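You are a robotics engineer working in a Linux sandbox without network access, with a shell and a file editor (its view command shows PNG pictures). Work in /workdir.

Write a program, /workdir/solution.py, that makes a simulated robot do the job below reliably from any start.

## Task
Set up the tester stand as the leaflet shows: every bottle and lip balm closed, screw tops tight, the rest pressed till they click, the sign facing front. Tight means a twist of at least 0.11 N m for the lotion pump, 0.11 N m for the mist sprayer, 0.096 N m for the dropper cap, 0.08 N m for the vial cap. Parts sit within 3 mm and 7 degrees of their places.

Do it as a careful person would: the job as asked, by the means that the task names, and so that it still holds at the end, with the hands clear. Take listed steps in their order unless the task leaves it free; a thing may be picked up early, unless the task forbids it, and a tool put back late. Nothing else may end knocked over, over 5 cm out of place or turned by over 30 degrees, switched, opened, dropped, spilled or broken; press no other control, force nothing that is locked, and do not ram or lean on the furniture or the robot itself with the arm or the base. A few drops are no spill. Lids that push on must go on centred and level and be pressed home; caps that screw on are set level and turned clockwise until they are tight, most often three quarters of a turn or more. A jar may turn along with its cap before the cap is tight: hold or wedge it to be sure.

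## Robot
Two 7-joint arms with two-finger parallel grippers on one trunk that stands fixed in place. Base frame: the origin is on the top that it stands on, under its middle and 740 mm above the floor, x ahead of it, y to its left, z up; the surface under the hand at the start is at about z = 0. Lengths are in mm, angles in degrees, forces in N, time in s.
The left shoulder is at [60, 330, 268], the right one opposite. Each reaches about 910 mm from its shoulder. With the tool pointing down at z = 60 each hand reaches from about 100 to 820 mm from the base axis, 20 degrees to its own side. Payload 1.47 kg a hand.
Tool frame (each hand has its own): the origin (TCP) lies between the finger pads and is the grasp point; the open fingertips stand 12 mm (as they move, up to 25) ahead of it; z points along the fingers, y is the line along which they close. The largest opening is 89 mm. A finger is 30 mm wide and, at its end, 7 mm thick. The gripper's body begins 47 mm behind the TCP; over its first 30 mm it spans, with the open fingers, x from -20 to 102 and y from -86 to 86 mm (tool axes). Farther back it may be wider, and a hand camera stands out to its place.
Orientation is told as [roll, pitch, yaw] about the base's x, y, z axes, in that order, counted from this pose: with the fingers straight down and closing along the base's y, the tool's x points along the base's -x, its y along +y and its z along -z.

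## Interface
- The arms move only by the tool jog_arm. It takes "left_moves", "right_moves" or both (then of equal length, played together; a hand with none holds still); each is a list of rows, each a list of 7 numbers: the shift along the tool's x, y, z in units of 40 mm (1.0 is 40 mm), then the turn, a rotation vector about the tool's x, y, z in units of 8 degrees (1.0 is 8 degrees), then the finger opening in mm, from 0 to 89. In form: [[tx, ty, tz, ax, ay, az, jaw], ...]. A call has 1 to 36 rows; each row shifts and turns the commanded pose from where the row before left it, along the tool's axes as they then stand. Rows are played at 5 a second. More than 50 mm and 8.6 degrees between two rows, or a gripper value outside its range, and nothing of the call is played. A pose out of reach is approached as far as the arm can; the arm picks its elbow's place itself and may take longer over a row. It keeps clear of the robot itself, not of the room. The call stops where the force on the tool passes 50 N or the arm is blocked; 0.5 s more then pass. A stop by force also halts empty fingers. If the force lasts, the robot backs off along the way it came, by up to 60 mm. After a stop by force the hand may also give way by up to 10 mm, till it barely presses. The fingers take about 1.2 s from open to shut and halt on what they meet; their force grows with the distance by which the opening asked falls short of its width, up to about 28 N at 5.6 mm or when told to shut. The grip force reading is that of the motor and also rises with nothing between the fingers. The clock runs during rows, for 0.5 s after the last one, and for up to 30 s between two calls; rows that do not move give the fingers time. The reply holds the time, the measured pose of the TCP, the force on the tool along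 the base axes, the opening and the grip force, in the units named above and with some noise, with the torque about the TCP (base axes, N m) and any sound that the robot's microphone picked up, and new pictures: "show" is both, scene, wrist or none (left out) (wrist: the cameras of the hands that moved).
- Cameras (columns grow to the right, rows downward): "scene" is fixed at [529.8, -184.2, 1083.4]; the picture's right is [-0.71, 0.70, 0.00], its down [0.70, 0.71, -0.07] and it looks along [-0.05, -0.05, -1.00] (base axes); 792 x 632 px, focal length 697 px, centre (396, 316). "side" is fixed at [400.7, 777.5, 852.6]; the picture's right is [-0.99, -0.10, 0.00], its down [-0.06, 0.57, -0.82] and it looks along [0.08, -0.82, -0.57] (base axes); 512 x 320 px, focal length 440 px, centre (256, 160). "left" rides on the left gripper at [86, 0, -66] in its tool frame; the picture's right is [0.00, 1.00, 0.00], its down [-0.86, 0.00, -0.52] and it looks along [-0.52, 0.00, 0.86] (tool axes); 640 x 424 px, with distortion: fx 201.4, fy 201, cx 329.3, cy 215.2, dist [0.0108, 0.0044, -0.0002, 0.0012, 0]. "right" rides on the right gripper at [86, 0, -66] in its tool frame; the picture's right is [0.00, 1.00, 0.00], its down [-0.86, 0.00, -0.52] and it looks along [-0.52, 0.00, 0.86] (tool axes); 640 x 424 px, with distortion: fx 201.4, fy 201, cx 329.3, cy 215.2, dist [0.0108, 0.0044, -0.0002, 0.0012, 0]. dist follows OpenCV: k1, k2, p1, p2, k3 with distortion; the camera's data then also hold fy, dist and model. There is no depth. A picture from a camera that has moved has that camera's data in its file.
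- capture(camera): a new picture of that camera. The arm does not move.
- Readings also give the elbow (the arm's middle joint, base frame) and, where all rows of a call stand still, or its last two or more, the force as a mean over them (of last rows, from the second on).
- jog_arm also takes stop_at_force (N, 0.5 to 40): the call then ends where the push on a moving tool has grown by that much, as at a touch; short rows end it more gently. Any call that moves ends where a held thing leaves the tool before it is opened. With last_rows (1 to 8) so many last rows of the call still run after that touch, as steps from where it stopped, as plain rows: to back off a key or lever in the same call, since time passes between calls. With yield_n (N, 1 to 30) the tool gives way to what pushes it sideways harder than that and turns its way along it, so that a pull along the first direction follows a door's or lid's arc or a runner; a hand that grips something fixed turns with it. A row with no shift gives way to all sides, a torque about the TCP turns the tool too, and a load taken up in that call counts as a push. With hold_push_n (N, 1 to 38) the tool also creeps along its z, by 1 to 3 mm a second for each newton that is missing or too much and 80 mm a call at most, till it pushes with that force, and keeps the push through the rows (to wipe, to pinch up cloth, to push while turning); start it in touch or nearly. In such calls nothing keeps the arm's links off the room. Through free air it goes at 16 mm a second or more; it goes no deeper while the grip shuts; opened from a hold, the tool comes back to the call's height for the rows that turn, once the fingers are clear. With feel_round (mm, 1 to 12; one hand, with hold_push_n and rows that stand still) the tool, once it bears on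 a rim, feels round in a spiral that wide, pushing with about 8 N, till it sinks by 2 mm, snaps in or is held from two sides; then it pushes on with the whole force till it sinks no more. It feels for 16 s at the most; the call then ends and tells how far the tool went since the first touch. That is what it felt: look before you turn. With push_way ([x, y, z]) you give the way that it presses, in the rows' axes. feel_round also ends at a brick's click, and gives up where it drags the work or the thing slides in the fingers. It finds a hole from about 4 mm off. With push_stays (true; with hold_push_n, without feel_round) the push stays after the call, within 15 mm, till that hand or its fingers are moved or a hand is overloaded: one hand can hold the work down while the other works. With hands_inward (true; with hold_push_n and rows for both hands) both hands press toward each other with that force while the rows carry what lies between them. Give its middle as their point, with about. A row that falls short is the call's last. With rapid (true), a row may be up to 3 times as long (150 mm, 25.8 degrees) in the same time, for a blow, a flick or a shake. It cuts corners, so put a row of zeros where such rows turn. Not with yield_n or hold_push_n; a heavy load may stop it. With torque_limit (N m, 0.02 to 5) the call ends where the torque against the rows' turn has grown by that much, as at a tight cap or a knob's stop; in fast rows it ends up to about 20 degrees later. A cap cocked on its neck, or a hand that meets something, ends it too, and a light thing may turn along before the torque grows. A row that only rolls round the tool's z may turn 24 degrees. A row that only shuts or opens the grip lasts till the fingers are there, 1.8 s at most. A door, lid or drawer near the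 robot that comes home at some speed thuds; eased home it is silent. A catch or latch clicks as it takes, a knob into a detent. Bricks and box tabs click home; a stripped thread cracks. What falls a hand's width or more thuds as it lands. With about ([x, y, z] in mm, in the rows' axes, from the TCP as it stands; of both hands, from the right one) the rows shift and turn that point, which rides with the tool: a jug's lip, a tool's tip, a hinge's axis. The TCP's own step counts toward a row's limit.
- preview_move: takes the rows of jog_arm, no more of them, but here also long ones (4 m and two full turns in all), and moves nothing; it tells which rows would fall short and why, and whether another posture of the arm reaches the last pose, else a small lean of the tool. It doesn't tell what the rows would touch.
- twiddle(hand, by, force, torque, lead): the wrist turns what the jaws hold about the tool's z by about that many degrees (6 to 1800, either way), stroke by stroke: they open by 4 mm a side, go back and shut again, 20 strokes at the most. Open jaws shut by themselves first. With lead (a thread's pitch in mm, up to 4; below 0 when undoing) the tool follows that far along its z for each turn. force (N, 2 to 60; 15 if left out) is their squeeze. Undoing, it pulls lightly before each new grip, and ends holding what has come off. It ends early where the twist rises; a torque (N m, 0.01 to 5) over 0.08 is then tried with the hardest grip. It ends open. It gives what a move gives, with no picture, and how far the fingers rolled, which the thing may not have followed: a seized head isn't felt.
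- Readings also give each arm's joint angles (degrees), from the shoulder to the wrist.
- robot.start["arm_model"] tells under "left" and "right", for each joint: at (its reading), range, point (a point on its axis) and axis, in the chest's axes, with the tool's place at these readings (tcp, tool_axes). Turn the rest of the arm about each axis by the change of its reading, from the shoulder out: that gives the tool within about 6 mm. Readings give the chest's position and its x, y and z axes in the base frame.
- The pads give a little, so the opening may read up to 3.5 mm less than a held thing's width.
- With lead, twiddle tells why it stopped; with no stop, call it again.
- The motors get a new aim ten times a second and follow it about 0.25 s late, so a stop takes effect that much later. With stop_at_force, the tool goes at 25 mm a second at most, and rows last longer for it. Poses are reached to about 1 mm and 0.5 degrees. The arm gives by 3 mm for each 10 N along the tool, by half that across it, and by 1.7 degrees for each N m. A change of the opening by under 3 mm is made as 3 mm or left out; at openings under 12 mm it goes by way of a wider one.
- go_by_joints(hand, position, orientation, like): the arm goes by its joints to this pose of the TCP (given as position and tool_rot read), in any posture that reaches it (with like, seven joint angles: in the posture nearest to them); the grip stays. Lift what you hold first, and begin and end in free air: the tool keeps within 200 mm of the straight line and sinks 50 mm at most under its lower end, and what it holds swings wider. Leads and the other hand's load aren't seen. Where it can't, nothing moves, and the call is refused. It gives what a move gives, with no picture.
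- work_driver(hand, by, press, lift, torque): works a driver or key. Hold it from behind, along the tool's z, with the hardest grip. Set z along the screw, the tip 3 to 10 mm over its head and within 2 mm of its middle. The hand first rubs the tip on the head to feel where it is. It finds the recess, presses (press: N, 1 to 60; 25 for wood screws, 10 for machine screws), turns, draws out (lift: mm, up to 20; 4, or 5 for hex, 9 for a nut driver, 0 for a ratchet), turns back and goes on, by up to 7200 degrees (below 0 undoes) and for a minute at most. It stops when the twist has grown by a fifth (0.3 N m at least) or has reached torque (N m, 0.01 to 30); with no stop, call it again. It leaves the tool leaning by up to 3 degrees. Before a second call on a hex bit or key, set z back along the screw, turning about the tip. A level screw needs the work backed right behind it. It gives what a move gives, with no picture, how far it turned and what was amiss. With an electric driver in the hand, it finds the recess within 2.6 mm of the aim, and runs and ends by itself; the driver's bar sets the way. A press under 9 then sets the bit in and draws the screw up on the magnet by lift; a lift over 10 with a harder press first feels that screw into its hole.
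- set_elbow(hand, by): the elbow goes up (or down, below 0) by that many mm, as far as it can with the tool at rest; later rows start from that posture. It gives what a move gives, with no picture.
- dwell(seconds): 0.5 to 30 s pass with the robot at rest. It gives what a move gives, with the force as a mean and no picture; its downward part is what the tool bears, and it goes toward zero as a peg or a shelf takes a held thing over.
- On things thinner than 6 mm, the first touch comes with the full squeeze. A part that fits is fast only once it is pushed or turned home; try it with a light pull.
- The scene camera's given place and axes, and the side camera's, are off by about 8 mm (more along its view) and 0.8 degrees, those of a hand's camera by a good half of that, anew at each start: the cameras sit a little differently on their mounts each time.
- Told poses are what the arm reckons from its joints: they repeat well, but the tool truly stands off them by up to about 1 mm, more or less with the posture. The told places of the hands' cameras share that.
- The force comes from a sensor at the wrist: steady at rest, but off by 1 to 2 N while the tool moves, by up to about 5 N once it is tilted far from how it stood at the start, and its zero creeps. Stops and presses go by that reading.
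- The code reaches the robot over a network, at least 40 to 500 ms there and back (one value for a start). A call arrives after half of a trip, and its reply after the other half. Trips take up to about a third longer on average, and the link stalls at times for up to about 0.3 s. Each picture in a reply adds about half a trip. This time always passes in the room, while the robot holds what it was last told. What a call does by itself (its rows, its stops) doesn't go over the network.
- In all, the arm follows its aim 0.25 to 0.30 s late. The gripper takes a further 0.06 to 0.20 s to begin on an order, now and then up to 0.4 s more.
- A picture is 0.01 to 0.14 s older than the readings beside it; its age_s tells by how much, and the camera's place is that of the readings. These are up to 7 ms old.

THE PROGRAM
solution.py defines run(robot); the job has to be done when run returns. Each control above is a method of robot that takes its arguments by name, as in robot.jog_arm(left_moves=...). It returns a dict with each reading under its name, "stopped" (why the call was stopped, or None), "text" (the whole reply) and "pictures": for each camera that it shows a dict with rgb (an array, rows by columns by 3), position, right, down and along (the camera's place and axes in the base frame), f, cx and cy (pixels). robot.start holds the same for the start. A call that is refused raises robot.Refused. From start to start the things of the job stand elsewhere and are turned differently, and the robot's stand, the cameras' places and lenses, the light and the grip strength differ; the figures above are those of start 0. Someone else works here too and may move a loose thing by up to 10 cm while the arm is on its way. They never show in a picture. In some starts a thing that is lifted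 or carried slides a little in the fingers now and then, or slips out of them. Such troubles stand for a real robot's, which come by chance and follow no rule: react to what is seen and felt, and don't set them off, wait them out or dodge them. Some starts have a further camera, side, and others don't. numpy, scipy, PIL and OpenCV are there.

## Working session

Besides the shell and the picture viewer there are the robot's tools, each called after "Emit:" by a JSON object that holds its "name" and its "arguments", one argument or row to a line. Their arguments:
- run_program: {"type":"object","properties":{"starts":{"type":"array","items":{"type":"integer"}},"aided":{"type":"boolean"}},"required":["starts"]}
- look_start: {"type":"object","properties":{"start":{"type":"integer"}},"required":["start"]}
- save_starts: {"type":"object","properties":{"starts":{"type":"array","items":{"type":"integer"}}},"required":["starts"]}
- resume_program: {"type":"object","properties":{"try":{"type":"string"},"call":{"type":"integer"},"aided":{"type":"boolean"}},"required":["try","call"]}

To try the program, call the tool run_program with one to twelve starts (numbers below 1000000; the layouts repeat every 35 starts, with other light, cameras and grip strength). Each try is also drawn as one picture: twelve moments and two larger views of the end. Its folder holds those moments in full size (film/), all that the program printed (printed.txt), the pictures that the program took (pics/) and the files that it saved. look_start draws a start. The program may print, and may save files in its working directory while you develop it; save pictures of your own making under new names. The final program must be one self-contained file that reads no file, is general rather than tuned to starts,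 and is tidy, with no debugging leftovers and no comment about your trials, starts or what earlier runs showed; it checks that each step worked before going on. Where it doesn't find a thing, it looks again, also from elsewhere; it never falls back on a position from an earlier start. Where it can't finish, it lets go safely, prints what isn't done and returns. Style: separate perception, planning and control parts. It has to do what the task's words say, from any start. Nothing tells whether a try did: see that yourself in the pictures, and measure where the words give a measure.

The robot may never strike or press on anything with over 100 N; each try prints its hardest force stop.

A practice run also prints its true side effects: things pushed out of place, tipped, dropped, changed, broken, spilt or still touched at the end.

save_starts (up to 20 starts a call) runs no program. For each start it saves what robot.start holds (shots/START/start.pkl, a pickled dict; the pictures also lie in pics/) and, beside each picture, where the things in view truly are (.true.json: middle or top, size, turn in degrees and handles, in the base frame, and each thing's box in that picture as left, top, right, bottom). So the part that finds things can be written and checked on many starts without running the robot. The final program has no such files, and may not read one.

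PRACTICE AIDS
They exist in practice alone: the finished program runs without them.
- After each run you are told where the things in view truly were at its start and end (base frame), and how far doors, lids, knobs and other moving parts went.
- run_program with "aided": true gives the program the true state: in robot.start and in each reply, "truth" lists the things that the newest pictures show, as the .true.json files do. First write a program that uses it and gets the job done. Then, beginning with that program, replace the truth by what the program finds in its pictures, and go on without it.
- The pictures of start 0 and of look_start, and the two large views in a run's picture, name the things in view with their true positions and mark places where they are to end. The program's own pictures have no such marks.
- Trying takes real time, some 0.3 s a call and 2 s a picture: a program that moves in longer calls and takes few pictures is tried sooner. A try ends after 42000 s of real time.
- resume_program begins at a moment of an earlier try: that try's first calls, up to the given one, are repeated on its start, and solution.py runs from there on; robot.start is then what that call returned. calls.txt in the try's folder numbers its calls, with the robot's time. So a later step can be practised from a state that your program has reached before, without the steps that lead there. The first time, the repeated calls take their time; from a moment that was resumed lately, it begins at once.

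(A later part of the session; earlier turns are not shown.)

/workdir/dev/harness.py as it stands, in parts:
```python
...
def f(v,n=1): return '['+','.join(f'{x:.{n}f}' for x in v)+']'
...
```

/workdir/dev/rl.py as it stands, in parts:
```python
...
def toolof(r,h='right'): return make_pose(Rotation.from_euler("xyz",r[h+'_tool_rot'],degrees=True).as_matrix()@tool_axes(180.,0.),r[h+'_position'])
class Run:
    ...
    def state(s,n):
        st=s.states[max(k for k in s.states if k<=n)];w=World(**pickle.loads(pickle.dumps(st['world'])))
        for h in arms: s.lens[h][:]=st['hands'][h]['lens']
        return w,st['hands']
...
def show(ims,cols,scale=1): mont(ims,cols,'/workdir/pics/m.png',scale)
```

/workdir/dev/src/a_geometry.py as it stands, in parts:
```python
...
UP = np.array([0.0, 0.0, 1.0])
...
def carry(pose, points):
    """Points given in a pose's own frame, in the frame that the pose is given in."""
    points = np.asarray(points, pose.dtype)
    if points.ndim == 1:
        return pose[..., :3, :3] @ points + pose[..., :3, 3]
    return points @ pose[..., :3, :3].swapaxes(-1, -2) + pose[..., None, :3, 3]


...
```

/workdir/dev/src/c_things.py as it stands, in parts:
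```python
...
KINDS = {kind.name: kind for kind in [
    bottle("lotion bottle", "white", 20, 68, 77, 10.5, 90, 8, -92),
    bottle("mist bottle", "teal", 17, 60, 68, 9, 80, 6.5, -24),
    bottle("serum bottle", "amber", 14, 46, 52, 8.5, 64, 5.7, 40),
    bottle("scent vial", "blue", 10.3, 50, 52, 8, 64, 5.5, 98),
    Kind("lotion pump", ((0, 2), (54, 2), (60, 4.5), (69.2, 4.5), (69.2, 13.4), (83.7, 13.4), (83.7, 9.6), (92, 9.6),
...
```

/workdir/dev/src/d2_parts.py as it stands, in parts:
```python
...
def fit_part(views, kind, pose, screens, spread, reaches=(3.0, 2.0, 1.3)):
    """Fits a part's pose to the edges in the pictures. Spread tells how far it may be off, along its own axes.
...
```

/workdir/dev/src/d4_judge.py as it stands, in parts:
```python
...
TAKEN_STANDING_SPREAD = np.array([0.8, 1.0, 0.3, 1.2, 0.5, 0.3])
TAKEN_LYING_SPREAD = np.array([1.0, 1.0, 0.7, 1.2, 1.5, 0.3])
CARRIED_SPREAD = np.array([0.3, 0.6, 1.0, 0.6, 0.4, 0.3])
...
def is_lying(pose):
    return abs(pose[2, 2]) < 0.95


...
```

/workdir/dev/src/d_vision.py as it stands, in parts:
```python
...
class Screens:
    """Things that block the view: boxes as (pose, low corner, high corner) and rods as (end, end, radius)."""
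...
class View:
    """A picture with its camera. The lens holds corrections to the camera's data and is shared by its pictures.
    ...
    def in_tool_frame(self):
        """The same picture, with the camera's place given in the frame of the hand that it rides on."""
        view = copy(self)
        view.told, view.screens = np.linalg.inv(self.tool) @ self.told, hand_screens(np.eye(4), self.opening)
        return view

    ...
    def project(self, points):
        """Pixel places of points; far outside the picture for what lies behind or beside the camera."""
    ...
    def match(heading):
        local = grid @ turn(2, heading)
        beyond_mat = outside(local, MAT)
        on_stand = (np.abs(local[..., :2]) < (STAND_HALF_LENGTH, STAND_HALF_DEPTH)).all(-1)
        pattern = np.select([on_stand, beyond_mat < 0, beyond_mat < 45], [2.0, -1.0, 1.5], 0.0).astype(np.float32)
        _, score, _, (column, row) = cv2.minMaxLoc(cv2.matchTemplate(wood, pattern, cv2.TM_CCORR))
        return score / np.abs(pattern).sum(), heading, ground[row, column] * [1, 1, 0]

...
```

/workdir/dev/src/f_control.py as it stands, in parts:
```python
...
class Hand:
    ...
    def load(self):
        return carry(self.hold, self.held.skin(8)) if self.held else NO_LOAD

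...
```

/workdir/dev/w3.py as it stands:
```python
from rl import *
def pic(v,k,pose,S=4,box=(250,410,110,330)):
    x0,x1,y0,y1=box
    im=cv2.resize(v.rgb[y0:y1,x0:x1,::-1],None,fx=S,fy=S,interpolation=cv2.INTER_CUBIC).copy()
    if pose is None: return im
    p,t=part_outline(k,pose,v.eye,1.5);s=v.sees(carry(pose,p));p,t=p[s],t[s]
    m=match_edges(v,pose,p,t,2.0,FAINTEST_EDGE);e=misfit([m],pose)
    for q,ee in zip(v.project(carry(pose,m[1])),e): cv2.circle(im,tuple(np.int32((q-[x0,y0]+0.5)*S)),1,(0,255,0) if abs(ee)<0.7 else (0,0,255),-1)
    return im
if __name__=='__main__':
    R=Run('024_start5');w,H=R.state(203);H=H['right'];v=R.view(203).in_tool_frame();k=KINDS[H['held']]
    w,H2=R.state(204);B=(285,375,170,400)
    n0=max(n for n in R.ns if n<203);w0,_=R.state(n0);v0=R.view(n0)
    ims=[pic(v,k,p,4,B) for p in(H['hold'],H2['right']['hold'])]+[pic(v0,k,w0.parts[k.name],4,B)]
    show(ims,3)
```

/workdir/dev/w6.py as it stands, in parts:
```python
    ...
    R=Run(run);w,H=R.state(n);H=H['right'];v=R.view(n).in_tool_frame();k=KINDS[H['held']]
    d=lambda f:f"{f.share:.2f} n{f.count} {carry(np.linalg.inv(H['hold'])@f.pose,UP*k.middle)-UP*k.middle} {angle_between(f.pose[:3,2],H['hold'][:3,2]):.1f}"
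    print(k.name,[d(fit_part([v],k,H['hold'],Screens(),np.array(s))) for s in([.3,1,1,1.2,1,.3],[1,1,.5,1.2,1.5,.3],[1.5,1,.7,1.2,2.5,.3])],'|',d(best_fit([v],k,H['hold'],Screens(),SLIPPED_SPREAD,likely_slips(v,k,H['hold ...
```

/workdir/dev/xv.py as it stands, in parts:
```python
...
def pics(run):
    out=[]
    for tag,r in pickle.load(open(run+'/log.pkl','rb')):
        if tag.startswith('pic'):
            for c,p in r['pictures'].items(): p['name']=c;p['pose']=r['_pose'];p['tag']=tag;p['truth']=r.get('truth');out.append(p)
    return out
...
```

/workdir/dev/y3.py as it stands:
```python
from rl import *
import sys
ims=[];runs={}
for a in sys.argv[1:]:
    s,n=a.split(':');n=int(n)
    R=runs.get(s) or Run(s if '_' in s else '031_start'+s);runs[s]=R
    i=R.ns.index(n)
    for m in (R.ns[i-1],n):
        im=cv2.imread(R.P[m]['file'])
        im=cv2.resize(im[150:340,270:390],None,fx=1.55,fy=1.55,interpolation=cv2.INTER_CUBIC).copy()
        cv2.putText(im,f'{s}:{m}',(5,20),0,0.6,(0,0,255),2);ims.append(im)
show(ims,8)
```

View /workdir/pics/m.png

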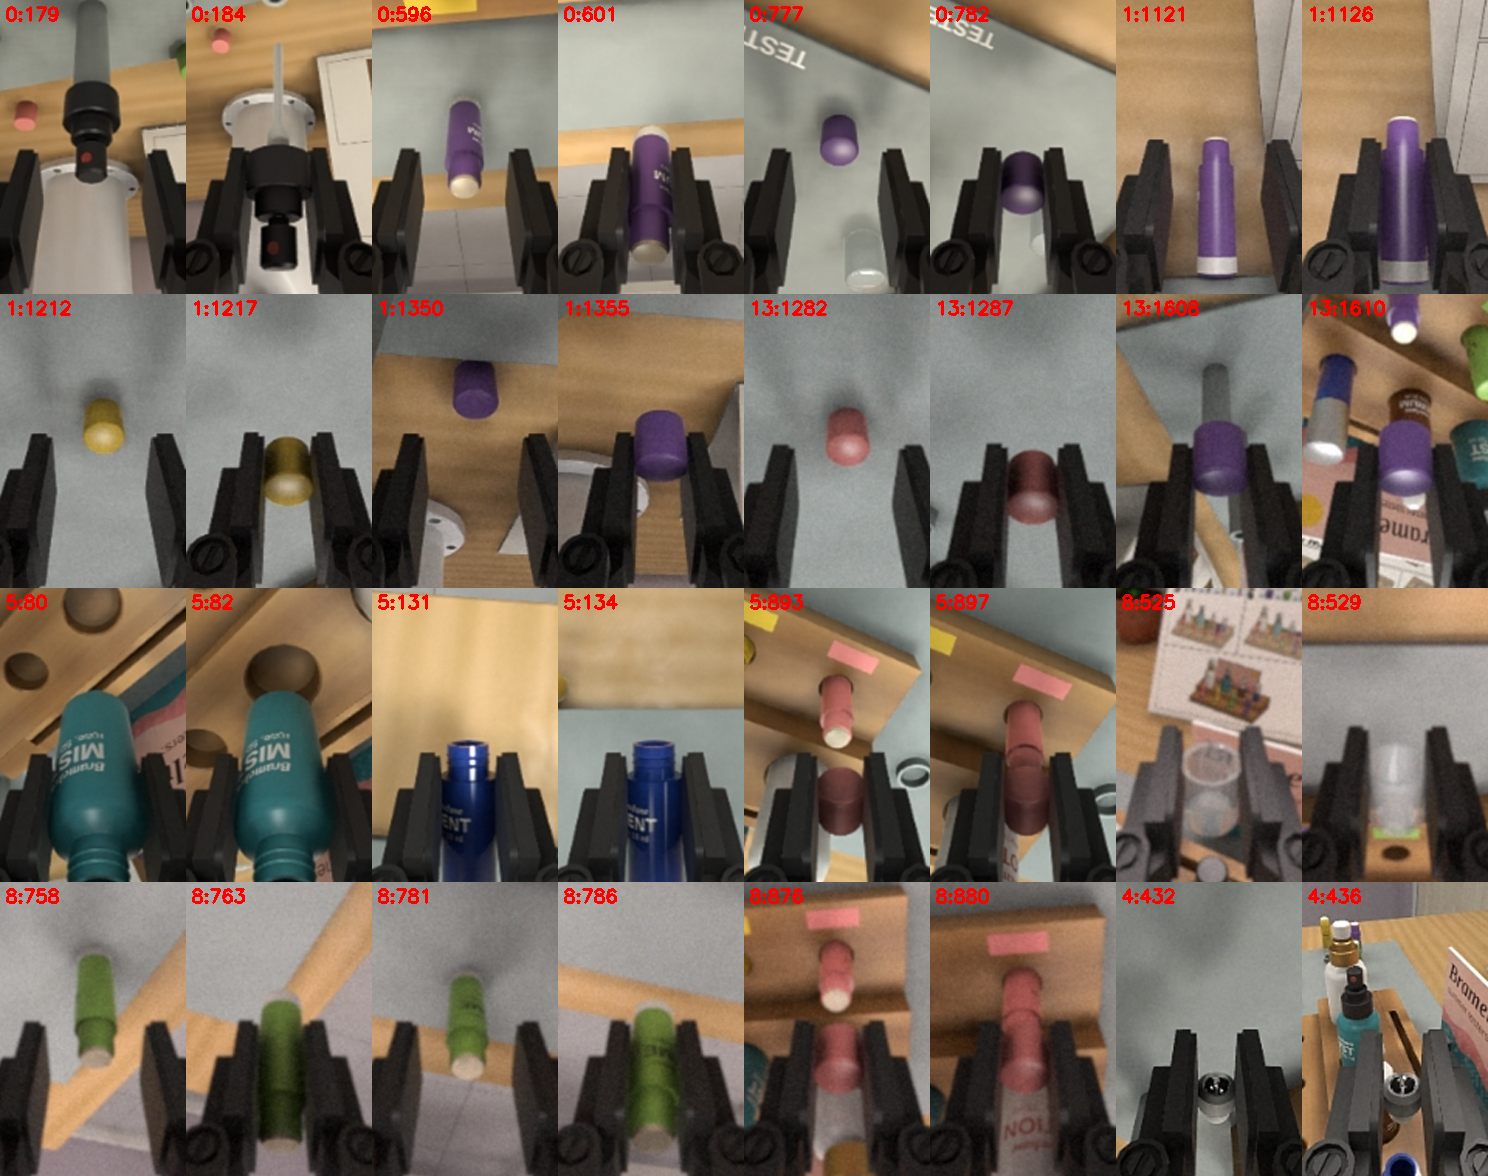

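```bash
cd /workdir/dev; sed -n 1,186p src/d_vision.py; cat harness.py | head -70
```

```text
from c_things import *
# ======================================================================================================================
# PERCEPTION: pictures, what hides what, and edges
# ======================================================================================================================

LENS_SPREAD = np.array([5, 5, 9, 0.7, 0.7, 0.7, 0.7, 2, 2, 0.5])     # shift, turn, focal length %, centre, distortion %
FAINTEST_EDGE = 0.2


@dataclass
class Screens:
    """Things that block the view: boxes as (pose, low corner, high corner) and rods as (end, end, radius)."""

    boxes: list = field(default_factory=list)
    rods: list = field(default_factory=list)

    def __add__(self, other):
        return Screens(self.boxes + other.boxes, self.rods + other.rods)

    def hide(self, eye, points):
        """Which of the points cannot be seen from the eye."""
        sight = (points - eye).astype(np.float32)
        hidden = np.zeros(len(points), bool)
        for pose, low, high in self.boxes:
            start, pace = (eye - pose[:3, 3]) @ pose[:3, :3], 1 / (pose[:3, :3].T.astype(np.float32) @ sight.T + 1e-9)
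            a, b = (np.float32(corner - start)[:, None] * pace for corner in (low, high))
            hidden |= np.maximum(np.minimum(a, b).max(0), 0) < np.minimum(np.maximum(a, b).min(0), 1)
        square = np.sum(sight ** 2, 1)
        for a, b, radius in self.rods:
            axis, length = unit(b - a).astype(np.float32), np.linalg.norm(b - a)
            start = (eye - a).astype(np.float32)
            rise, level = sight @ axis + 1e-9, start @ axis
            across = start - level * axis
            flat = square - rise ** 2 + 1e-6
            closest = -(sight @ across) / flat
            half = np.sqrt(np.maximum(closest ** 2 - (across @ across - radius ** 2) / flat, 0))
            ends = -level / rise, (length - level) / rise
            hidden |= (np.maximum(np.maximum(closest - half, np.minimum(*ends)), 0)
                       < np.minimum(np.minimum(closest + half, np.maximum(*ends)), 1))
        return hidden


def hand_screens(tool, opening):
    tip, inner = fingertip(opening), opening / 2
    boxes = [(tool, (-26, -56, -140), (26, 56, -43))]
    for side in (tool, tool @ upright(np.zeros(3), 180.0)):
        boxes += [(side, (-17.5, inner - 0.7, tip - 60), (17.5, inner + 8.5, tip + 1.5)),
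                  (side, (-10, inner, tip - 45), (10, inner + 15, tip - 6)),
                  (side, (-16, inner, -90), (16, inner + 24, tip - 38)),
                  (side, (-16, inner, -90), (16, 57 + 0.42 * opening, tip - 50))]
    return Screens(boxes)


def arm_screens(arm, joints, with_hand):
    balls = np.vstack([arm.shoulder * [1, 1, 0], arm.balls(joints)[:None if with_hand else arm.WRIST_BALL]])
    return Screens(rods=[(a - 40 * unit(b - a), b + 40 * unit(b - a), 62) for a, b in zip(balls, balls[1:])])


def post_screens(world, margin):
    return Screens(rods=[(*carry(world.stand, [(x, y, 0), (x, y, top + margin)]), radius + margin)
                         for x, y, radius, _, top in POSTS])


def bench_screens(world, margin=-0.5, posts=True):
    """The stand and what stands fixed around it; by default a little smaller, so that its own edges count as seen."""
    x, y = STAND_HALF_LENGTH + margin, STAND_HALF_DEPTH + margin
    boxes = [(world.stand, (-x, -y, 0), (x, y, LOW_TOP + margin)),
             (world.stand, (-x, STAND_STEP - margin, 0), (x, y, HIGH_TOP + margin))]
    if world.leaflet is not None:
        board = world.leaflet @ make_pose(turn(0, LEAFLET_SLOPE), np.zeros(3))
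        boxes.append((board, (-LEAFLET_WIDTH / 2 - 8, -8, -12), (LEAFLET_WIDTH / 2 + 8, LEAFLET_HEIGHT + 8, 10)))
        boxes.append((world.leaflet, (-LEAFLET_WIDTH / 2 - 8, -8, -1), (LEAFLET_WIDTH / 2 + 8, 300, 3)))
    feet = [(foot, foot + UP * 20, 70) for foot in SHOULDER * [(1, 1, 0), (1, -1, 0)]]
    fixed = Screens(boxes, feet + [(np.zeros(3), UP * 800, 75)])
    return fixed + post_screens(world, margin) if posts else fixed


class View:
    """A picture with its camera. The lens holds corrections to the camera's data and is shared by its pictures.

    tool and opening tell how the hand stood, if the camera rides on one.
    """

    def __init__(self, picture, lens, screens, tool=None, opening=0.0):
        self.rgb = np.ascontiguousarray(picture["rgb"], np.uint8)
        self.lens, self.screens, self.tool, self.opening = lens, screens, tool, opening
        left, _, right = np.linalg.svd(np.transpose([picture["right"], picture["down"], picture["along"]]))
        self.told = make_pose(left @ right, picture["position"])
        self.focal = np.array([picture["f"], picture.get("fy", picture["f"])])
        self.centre = np.array([picture["cx"], picture["cy"]])
        self.distortion = np.array(picture.get("dist", np.zeros(5)), float)

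    def in_tool_frame(self):
        """The same picture, with the camera's place given in the frame of the hand that it rides on."""
        view = copy(self)
        view.told, view.screens = np.linalg.inv(self.tool) @ self.told, hand_screens(np.eye(4), self.opening)
        return view

    @property
    def eye(self):
        return carry(self.told, self.lens[:3])

    def project(self, points):
        """Pixel places of points; far outside the picture for what lies behind or beside the camera."""
        axes = self.told[:3, :3] @ cv2.Rodrigues(np.radians(self.lens[3:6]))[0]
        local = (points - self.eye.astype(points.dtype)) @ axes.astype(points.dtype)
        depth = np.maximum(local[..., 2], 1e-3)
        x, y = (local[..., 0] / depth).clip(-2.5, 2.5), (local[..., 1] / depth).clip(-2.5, 2.5)
        k1, k2, p1, p2, k3 = self.distortion.tolist()
        r = x * x + y * y
        gain = 1 + r * (k1 + float(self.lens[9]) / 100 + r * (k2 + r * k3))
        (fx, fy), (cx, cy) = (self.focal * (1 + self.lens[6] / 100)).tolist(), (self.centre + self.lens[7:9]).tolist()
        return np.stack([(x * gain + 2 * p1 * x * y + p2 * (r + 2 * x * x)) * fx + cx,
                         (y * gain + p1 * (r + 2 * y * y) + 2 * p2 * x * y) * fy + cy], -1)

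    def rays(self, pixels):
        """Directions in which the camera sees these pixels."""
        axes = self.told[:3, :3] @ cv2.Rodrigues(np.radians(self.lens[3:6]))[0]
        flat = bent = (pixels - self.centre - self.lens[7:9]) / (self.focal * (1 + self.lens[6] / 100))
        for _ in range(3):
            r = np.sum(flat ** 2, -1, keepdims=True)
            flat = bent / (1 + r * (self.distortion[0] + r * self.distortion[1]))
        return unit(flat @ axes[:, :2].T + axes[:, 2])

    def frames(self, pixels):
        rows, columns = self.rgb.shape[:2]
        return (pixels > 3).all(-1) & (pixels[..., 0] < columns - 4) & (pixels[..., 1] < rows - 4)

    def sees(self, points, screens=None):
        seen = self.frames(self.project(points))
        seen[seen] = ~(self.screens + (screens or Screens())).hide(self.eye, points[seen])
        return seen

    @cached_property
    def slopes(self):
        """How fast the colours change down the picture, and across it."""
        image = cv2.GaussianBlur(np.sqrt(self.rgb + np.float32(20)), (0, 0), 0.8)
        return [cv2.Sobel(image, cv2.CV_32F, k, 1 - k) / 8 for k in (0, 1)]

    def tones(self):
        """Logarithms of the colours, in which light and shade only add a constant."""
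        return np.log(self.rgb.astype(np.float32) + 12)


def sample(image, pixels, smooth=cv2.INTER_LINEAR):
    flat = pixels.reshape(-1, 2).astype(np.float32)
    padded = np.resize(flat, (len(flat) // 1024 + 1, 1024, 2)) if len(flat) else np.zeros((1, 1024, 2), np.float32)
    values = cv2.remap(image, padded, None, smooth, borderMode=cv2.BORDER_REPLICATE)
    return values.reshape(-1, *image.shape[2:])[:len(flat)].reshape(pixels.shape[:-1] + image.shape[2:])


def warmth(view):
    """How much each pixel looks like bare wood, from -1 (grey or cold) to 1."""
    tones = cv2.blur(view.tones(), (3, 3))
    return np.clip((tones[..., 0] - tones[..., 2] - 0.36) / 0.12, -1, 1)


def find_edges(view, points, tangents, reach):
    """Looks across an outline, up to reach pixels each way, for the picture's edges.

    Returns for each point the pixel found, the normal of the outline there and the strength of the edge.
    """
    pixels = view.project(points)
    normals = unit(view.project(points + 0.2 * tangents) - pixels)[:, ::-1] * [-1, 1]
    offsets = np.arange(-reach - 1.0, reach + 1.01, 0.5)
    lines = pixels[:, None] + normals[:, None] * offsets[:, None]
    sideways = normals[:, None, ::-1] * [-0.8, 0.8]
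    image = view.rgb.astype(np.float32)
    colours = sum(sample(image, lines + k * sideways, cv2.INTER_CUBIC) for k in (-2, -1, 0, 1, 2)) / 5
    colours = np.sqrt(np.maximum(colours, 0) + 20)
    slope, offsets = np.linalg.norm(colours[:, 2:] - colours[:, :-2], axis=2), offsets[1:-1]
    peaks = (slope[:, 1:-1] >= slope[:, :-2]) & (slope[:, 1:-1] > slope[:, 2:])
    score = peaks * np.sqrt(slope[:, 1:-1]) * np.exp(-0.5 * (offsets[1:-1] / reach) ** 2)
    rows, best = np.arange(len(points)), score.argmax(1) + 1
    before, peak, after = (slope[rows, best + k] for k in (-1, 0, 1))
    shift = offsets[best] + 0.25 * (before - after) / np.minimum(before - 2 * peak + after, -1e-6)
    return pixels + normals * shift[:, None], normals, peak * (score.max(1) > 0)


def match_edges(view, pose, points, tangents, reach, faintest):
    """Pairs the points of an outline, given in the frame of a pose, with the edges that the view shows near them."""
    pixels, normals, strength = find_edges(view, carry(pose, points), tangents @ pose[:3, :3].T, reach)
    clear = strength > faintest
    return view, points[clear], pixels[clear], normals[clear]


"""Development only: logs every robot call and keeps the pictures."""
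import sys,time,pickle,re,os,json,numpy as np
sys.path.insert(0,'/workdir/dev/src')
np.set_printoptions(precision=1,suppress=True,linewidth=220)
def f(v,n=1): return '['+','.join(f'{x:.{n}f}' for x in v)+']'
class Logged:
    def __init__(s,robot,quiet=True):
        s._r=robot;s.job=None;s.start=robot.start;s.Refused=robot.Refused;s.n=0;s.t0=time.time();s.last=robot.start
        s.out=open('out.txt','w',buffering=1);s.pk=open('pics.pkl','wb');s.real=sys.stdout
        if quiet: sys.stdout=s.out
        pickle.dump(('start',{k:v for k,v in robot.start.items() if k!='pictures'}),s.pk)
        for c,p in robot.start.get('pictures',{}).items(): s.keep(c,p)
    def keep(s,c,p):
        pickle.dump(('pic',s.n,c,{k:v for k,v in p.items() if k!='rgb'},{k:v for k,v in s.last.items() if k.startswith(('left_','right_','truth'))}),s.pk);s.pk.flush()
    def __getattr__(s,name):
        fn=getattr(s._r,name)
        def call(**kw):
            s.n+=1
            try: r=fn(**kw)
            except s._r.Refused as e:
                print(f'#{s.n} {name} REFUSED',e,str(kw)[:400],file=s.out);raise
            if 'left_position' in r: s.last=r
            if 'truth' in r: s.last=dict(s.last,truth=r['truth'])
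            for c,p in (r.get('pictures') or {}).items(): s.keep(c,p)
            if s.job and name in('capture','go_by_joints'):
                j=s.job;w=j.rig.world
                pickle.dump(('state',s.n,dict(world=w and dict(vars(w)),hands={h.side:dict(lens=h.lens,held=h.held and h.held.name,hold=h.hold,jaw=h.jaw,rise_to=h.rise_to) for h in j.rig.hands})),s.pk)
            if name=='capture': print(f'#{s.n} pic {kw["camera"]}',file=s.out);return r
            if name=='preview_move': return r
            hs=[kw['hand']] if 'hand' in kw else [h for h in('left','right') if h+'_moves' in kw] or ['right']
            o={k:v for k,v in kw.items() if k not in('hand','left_moves','right_moves','position','orientation','like')}
            for h in hs:
                ex=[l for l in r['text'].split('\n') if l.strip() and not l.startswith(('t:','left_','right_','chest')) and 'joints allow a turn' not in l and not l.startswith(('hardest press','stops so far'))]
                ex=' | '.join(ex);ex=ex.replace('the force on the tool changed by as much as was asked','touch');ex=re.sub(r"; the commanded pose[^|]*","",ex);ex=re.sub(r"stopped in row (\d+) \(\w+ hand\):",r"STOP\1",ex)
                rows=kw.get(h+'_moves');dq=f" dq{np.abs(np.array(kw['like'])-r[h+'_joint angles']).max():.0f} q{f(r[h+'_joint angles'],0)}" if 'like' in kw else ''
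                print(f"#{s.n} {r['t']:.0f}s {h[0].upper()} {'jog%d'%len(rows) if rows else name[:7]}{dq} {o or ''} p{f(r[h+'_position'])} r{f(r[h+'_tool_rot'],0)} F{f(r[h+'_contact_force'])} M{f(r[h+'_moment'],3)} w{r[h+'_grip_width']} g{r[h+'_grip_force']:.0f} {ex}",file=s.out)
            return r
        return call
def load(run):
    """pictures of a run: list of dicts with rgb, n, name, reading"""
    import cv2,glob
    d=sorted(glob.glob(f'/workdir/runs/{run}*'))[0] if not run.startswith('/') else run
    out=[];fh=open(d+'/pics.pkl','rb');files=sorted(glob.glob(d+'/pics/*.png'),key=lambda x:int(x.split('/')[-1].split('_')[0]))
    by={}
    for x in files: by.setdefault(x.split('_')[-1][:-4],[]).append(x)
    while True:
        try: e=pickle.load(fh)
        except EOFError: break
        if e[0]=='pic':
            _,n,c,p,r=e;p.update(n=n,name=c,reading=r,file=by[c].pop(0));p['rgb']=cv2.imread(p['file'])[:,:,::-1].copy();out.append(p)
    return out

def restore(job,G):
    """with dev/resume.txt = 'RUN CALL' and a start time > 0: takes up that run's state"""
    if not os.path.exists('/workdir/dev/resume.txt') or job.rig.robot.start['t']<1: return
    import glob
    run,call=open('/workdir/dev/resume.txt').read().split();fh=open(sorted(glob.glob(f'/workdir/runs/{run}*'))[0]+'/pics.pkl','rb');st=None
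    while True:
        try: e=pickle.load(fh)
        except EOFError: break
        if e[0]=='state' and e[1]<=int(call): st=e[2]
    job.rig.world=G['World'](**st['world']);job.scout.survey=lambda:None;job.rig.parked.add('left')
    for h in job.rig.hands:
        d=st['hands'][h.side];h.lens[:]=d['lens'];h.held=G['KINDS'].get(d['held']);h.hold=d['hold'];h.jaw=d['jaw'];h.rise_to=d['rise_to']
```

```bash
cd /workdir/dev; cat > hd.py <<'E'
"""dataset of hold measurements: hd.pkl"""
from rl import *
import glob,sys
out=[]
for d in sorted(glob.glob('/workdir/runs/%s_*'%sys.argv[1])):
    R=Run(d.split('/')[-1]);pics=[];last=''
    for i,l in enumerate(R.log):
        m=re.match(r'#(\d+) pic',l)
        if m: pics.append(int(m.group(1)))
        elif l.startswith('HOLD'):
            n=pics[-1];w,H=R.state(n);side=R.P[n]['name'];H=H[side]
            first=last.startswith('SIGHT');two=(not first) and len(pics)>1 and pics[-2]==n-2 and not any(x.startswith('HOLD') for x in R.log[i-3:i])
            ns=pics[-2:] if two else [n]
            ins=last.startswith('INSERT')
            later=[k for k in R.states if k>n];after=R.states[min(later)]['hands'][side] if later else None
            P=[dict({k:v for k,v in R.P[k].items()}) for k in ns]
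            out.append(dict(run=d.split('/')[-1],ns=ns,P=P,kind=H['held'],hold=H['hold'],lens=H['lens'].copy(),stage='first' if first else 'aim' if two else 'insert' if ins else 'bring',line=l,after=after and after['hold']))
            last=l
        elif l and not l.startswith('#'): last=l
pickle.dump(out,open('hd%s.pkl'%sys.argv[1],'wb'));print(len(out))
E
python hd.py 031
cat > hl.py <<'E'
from rl import *
from w3 import pic
def views(e):
    out=[]
    for p in e['P']:
        p=dict(p);p['rgb']=cv2.imread(p['file'])[:,:,::-1].copy();r=p['reading'];h=p['name']
        out.append(View(p,e['lens'],Screens(),toolof(r,h),r[h+'_grip_width']).in_tool_frame())
    return out
def spread(e):
    if e['stage']!='first': return CARRIED_SPREAD
    return TAKEN_LYING_SPREAD if is_lying(toolof(e['P'][0]['reading'],e['P'][0]['name'])@e['hold']) else TAKEN_STANDING_SPREAD
D=pickle.load(open('/workdir/dev/hd031.pkl','rb'))
def get(a):
    s,n=a.split(':');return next(e for e in D if e['run']=='031_start'+s and e['ns'][-1]==int(n))
E
cat > y4.py <<'E'
from hl import *
import sys
ims=[]
for a in sys.argv[1:]:
    e=get(a);vs=views(e);k=KINDS[e['kind']];f=fit_part(vs,k,e['hold'],Screens(),spread(e))
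    print(a,e['stage'],f'{f.share:.2f}',f.count,carry(f.pose,UP*k.middle)-carry(e['hold'],UP*k.middle))
    for p in(f.pose,e['after']):
        im=pic(vs[-1],k,p,3,(295,362,200,335));cv2.putText(im,a,(5,20),0,0.6,(0,0,255),2);ims.append(im)
show(ims,8)
E
python y4.py 0:601 0:782 13:1287 8:786 8:763 1:1217 1:1355 5:134 4:436 2:627 1:1126 0:184
```

```text
616
0:601 first 0.51 107 [-0.1 -0.1 -0. ]
0:782 first 0.38 50 [-0.2  0.3 -0. ]
13:1287 first 0.55 62 [ 0.  -0.2  0. ]
8:786 first 0.47 120 [-0.6  0.3 -0.1]
8:763 first 0.43 122 [-0.2  0.3  0. ]
1:1217 first 0.55 62 [ 0.2 -0.3  0.1]
1:1355 first 0.53 59 [-0.4 -0.5 -0. ]
5:134 bring 0.48 141 [-0.   0.3  0. ]
4:436 bring 0.42 38 [-0.3 -0.  -0. ]
2:627 bring 0.50 92 [-0.7 -0.1 -0.1]
1:1126 first 0.48 69 [-0.1  0.4  0. ]
0:184 first 0.50 294 [-0.1  0.1 -0. ]
```

View /workdir/pics/m.png

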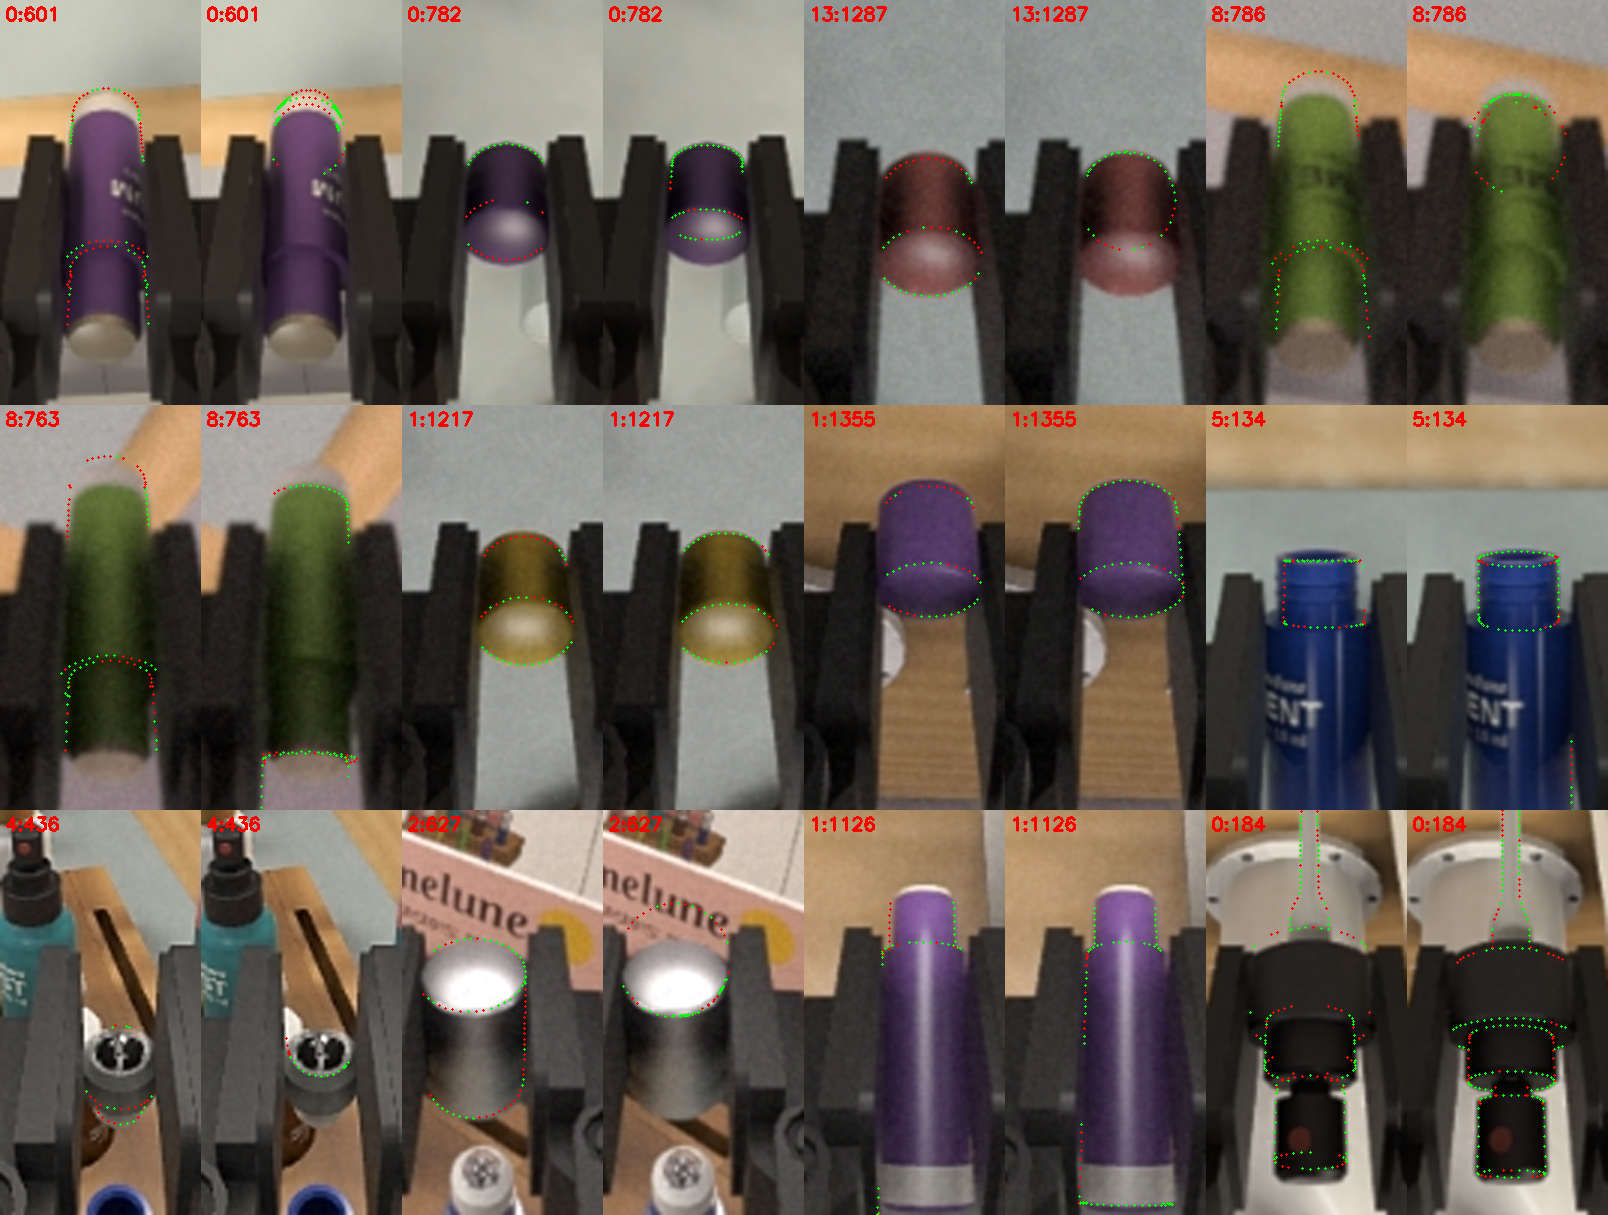

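```bash
cd /workdir/dev; grep -h "left the tool" ../runs/0[23]*/out.txt | cut -c1-200; grep -H "^HOLD" ../runs/02[3-9]*/out.txt ../runs/030*/out.txt | awk '{l=$0; gsub(/[][]/," "); if (sqrt($5*$5+$7*$7)>2 || $8>3) print l}' | cut -c9-120; python y3.py 024_start5:203 5:82 5:606 1:876 1:944 8:552 13:1424 13:1698
```

```text
#512 807s R go_by_j dq117 q[4,-18,30,160,2,21,26]  p[380.8,-148.0,111.2] r[1,16,-173] F[-0.5,0.3,-0.4] M[-0.040,-0.120,-0.020] w0.0 g23 stopped (right hand): the held thing left the tool
Trouble: the right arm was stopped on its way (stopped (right hand): the held thing left the tool; the commanded pose is now the measured one).
#66 123s R jog4  p[640.4,-575.4,170.4] r[-1,-0,-140] F[0.1,0.1,-0.1] M[-0.020,0.010,-0.010] w0.0 g11 STOP4 the held thing left the tool
#1043 1866s R jog14 {'stop_at_force': 4.0} p[648.0,-244.3,46.5] r[-0,-6,-150] F[0.2,0.1,1.3] M[0.030,0.010,-0.010] w0.0 g22 STOP14 the held thing left the tool
#749 1322s R go_by_j dq82 q[-3,45,-2,68,-10,54,-135]  p[772.4,-417.3,146.7] r[1,-16,-44] F[1.5,2.6,0.9] M[-0.220,0.230,-0.070] w0.0 g23 stopped (right hand): the held thing left the tool
Trouble: the right arm was stopped on its way (stopped (right hand): the held thing left the tool; the commanded pose is now the measured one).
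023_start0/out.txt:HOLD 0.64 n270 d0.43 [-2.  -0.3  0.5] 0.9
023_start0/out.txt:HOLD 0.79 n296 d0.74 [-2.9  0.9  3.8] 2.4
023_start0/out.txt:HOLD 0.85 n285 d0.68 [-2.3  0.6 -0.3] 0.2
023_start0/out.txt:HOLD 0.70 n282 d0.66 [-1.9  0.8 -1.8] 1.4
023_start0/out.txt:HOLD 0.75 n318 d0.56 [ 3.6  0.9 -2.4] 6.3
023_start0/out.txt:HOLD 0.76 n623 d0.38 [-1.9 -0.7  1.1] 1.7
023_start0/out.txt:HOLD 0.74 n313 d0.59 [ 3.7  0.8 -2.8] 6.7
023_start0/out.txt:HOLD 0.69 n242 d0.78 [-1.7  0.   3.4] 5.4
023_start0/out.txt:HOLD 0.77 n95 d1.49 [1.3 0.8 6.8] 9.5
023_start0/out.txt:HOLD 0.84 n148 d0.91 [ 2.8 -0.6 -4.5] 0.4
023_start0/out.txt:HOLD 0.92 n51 d1.36 [ 2.8  0.1 -1.7] 6.7
023_start0/out.txt:HOLD 0.83 n54 d1.59 [ 1.3  0.7 -2.3] 8.0
023_start0/out.txt:HOLD 0.82 n51 d1.73 [ 1.1  0.5 -2.6] 9.0
023_start0/out.txt:HOLD 0.69 n102 d1.20 [ 2.8  0.5 -6. ] 10.3
023_start0/out.txt:HOLD 0.87 n68 d1.60 [-1.2  1.   2.7] 10.2
023_start0/out.txt:HOLD 0.69 n108 d1.16 [ 4.   0.1 -3.6] 3.7
023_start0/out.txt:HOLD 0.95 n102 d0.49 [-2.2  0.1 -0. ] 0.6
023_start0/out.txt:HOLD 0.69 n192 d1.32 [ 2.5  0.2 -0. ] 1.1
024_start3/out.txt:HOLD 0.68 n117 d1.98 [-3.  -0.2  7. ] 7.2
024_start5/out.txt:HOLD 0.77 n166 d0.49 [1.4 0.6 4.8] 5.7
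024_start5/out.txt:HOLD 0.86 n263 d0.73 [ 2.7 -0.2 -2.6] 3.2
```

View /workdir/pics/m.png

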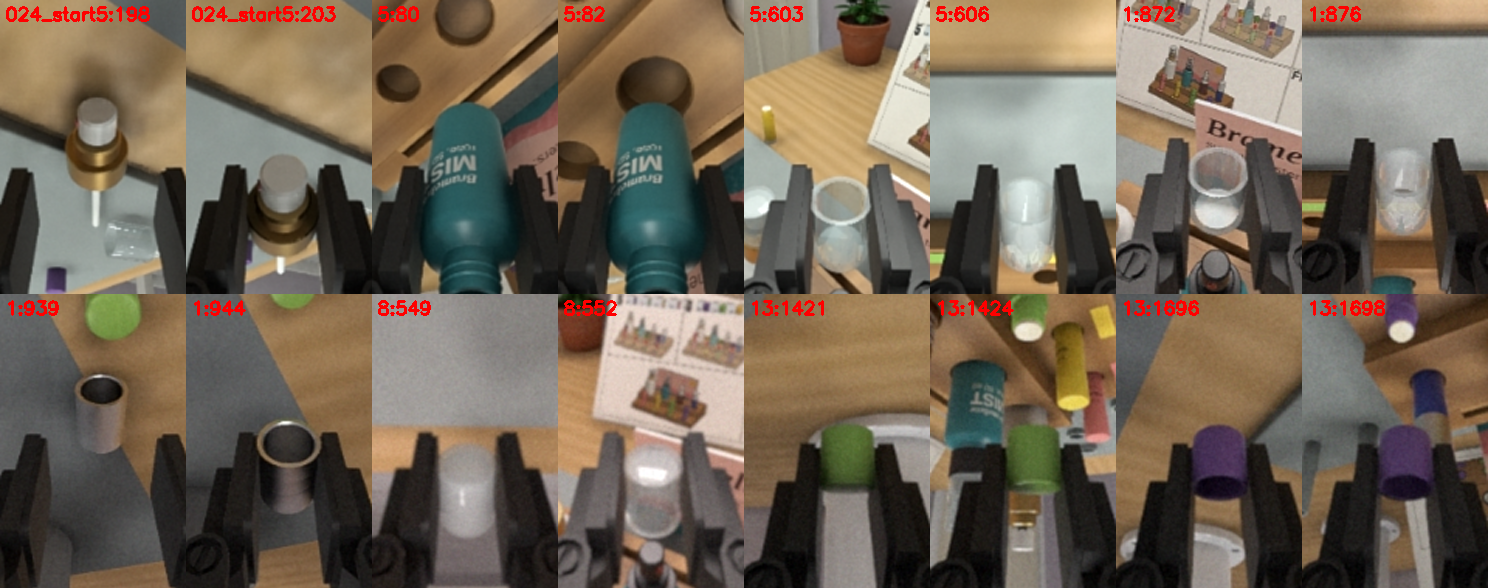

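```bash
cd /workdir/dev; cat > y5.py <<'E'
from hl import *
import sys
ims=[]
for name in sys.argv[2:]:
    name=name.replace('_',' ');k=KINDS[name]
    es=[e for e in D if e['kind']==name and e['stage'] in('first','bring')]
    for e in es[::max(1,len(es)//int(sys.argv[1]))][:int(sys.argv[1])]:
        vs=views(e);f=fit_part(vs,k,e['hold'],Screens(),spread(e))
        c=vs[-1].project(carry(f.pose,UP*k.middle)).astype(int);y0=min(max(c[1]-70,0),424-140)
        im=pic(vs[-1],k,f.pose,4,(c[0]-32,c[0]+32,y0,y0+140));cv2.putText(im,f"{e['run'][9:]}:{e['ns'][-1]} {f.share:.2f}",(5,20),0,0.6,(0,0,255),2);ims.append(im)
show(ims,6)
E
python y5.py 3 lotion_pump mist_sprayer dropper_cap roller_insert
```

```text
(no output)
```

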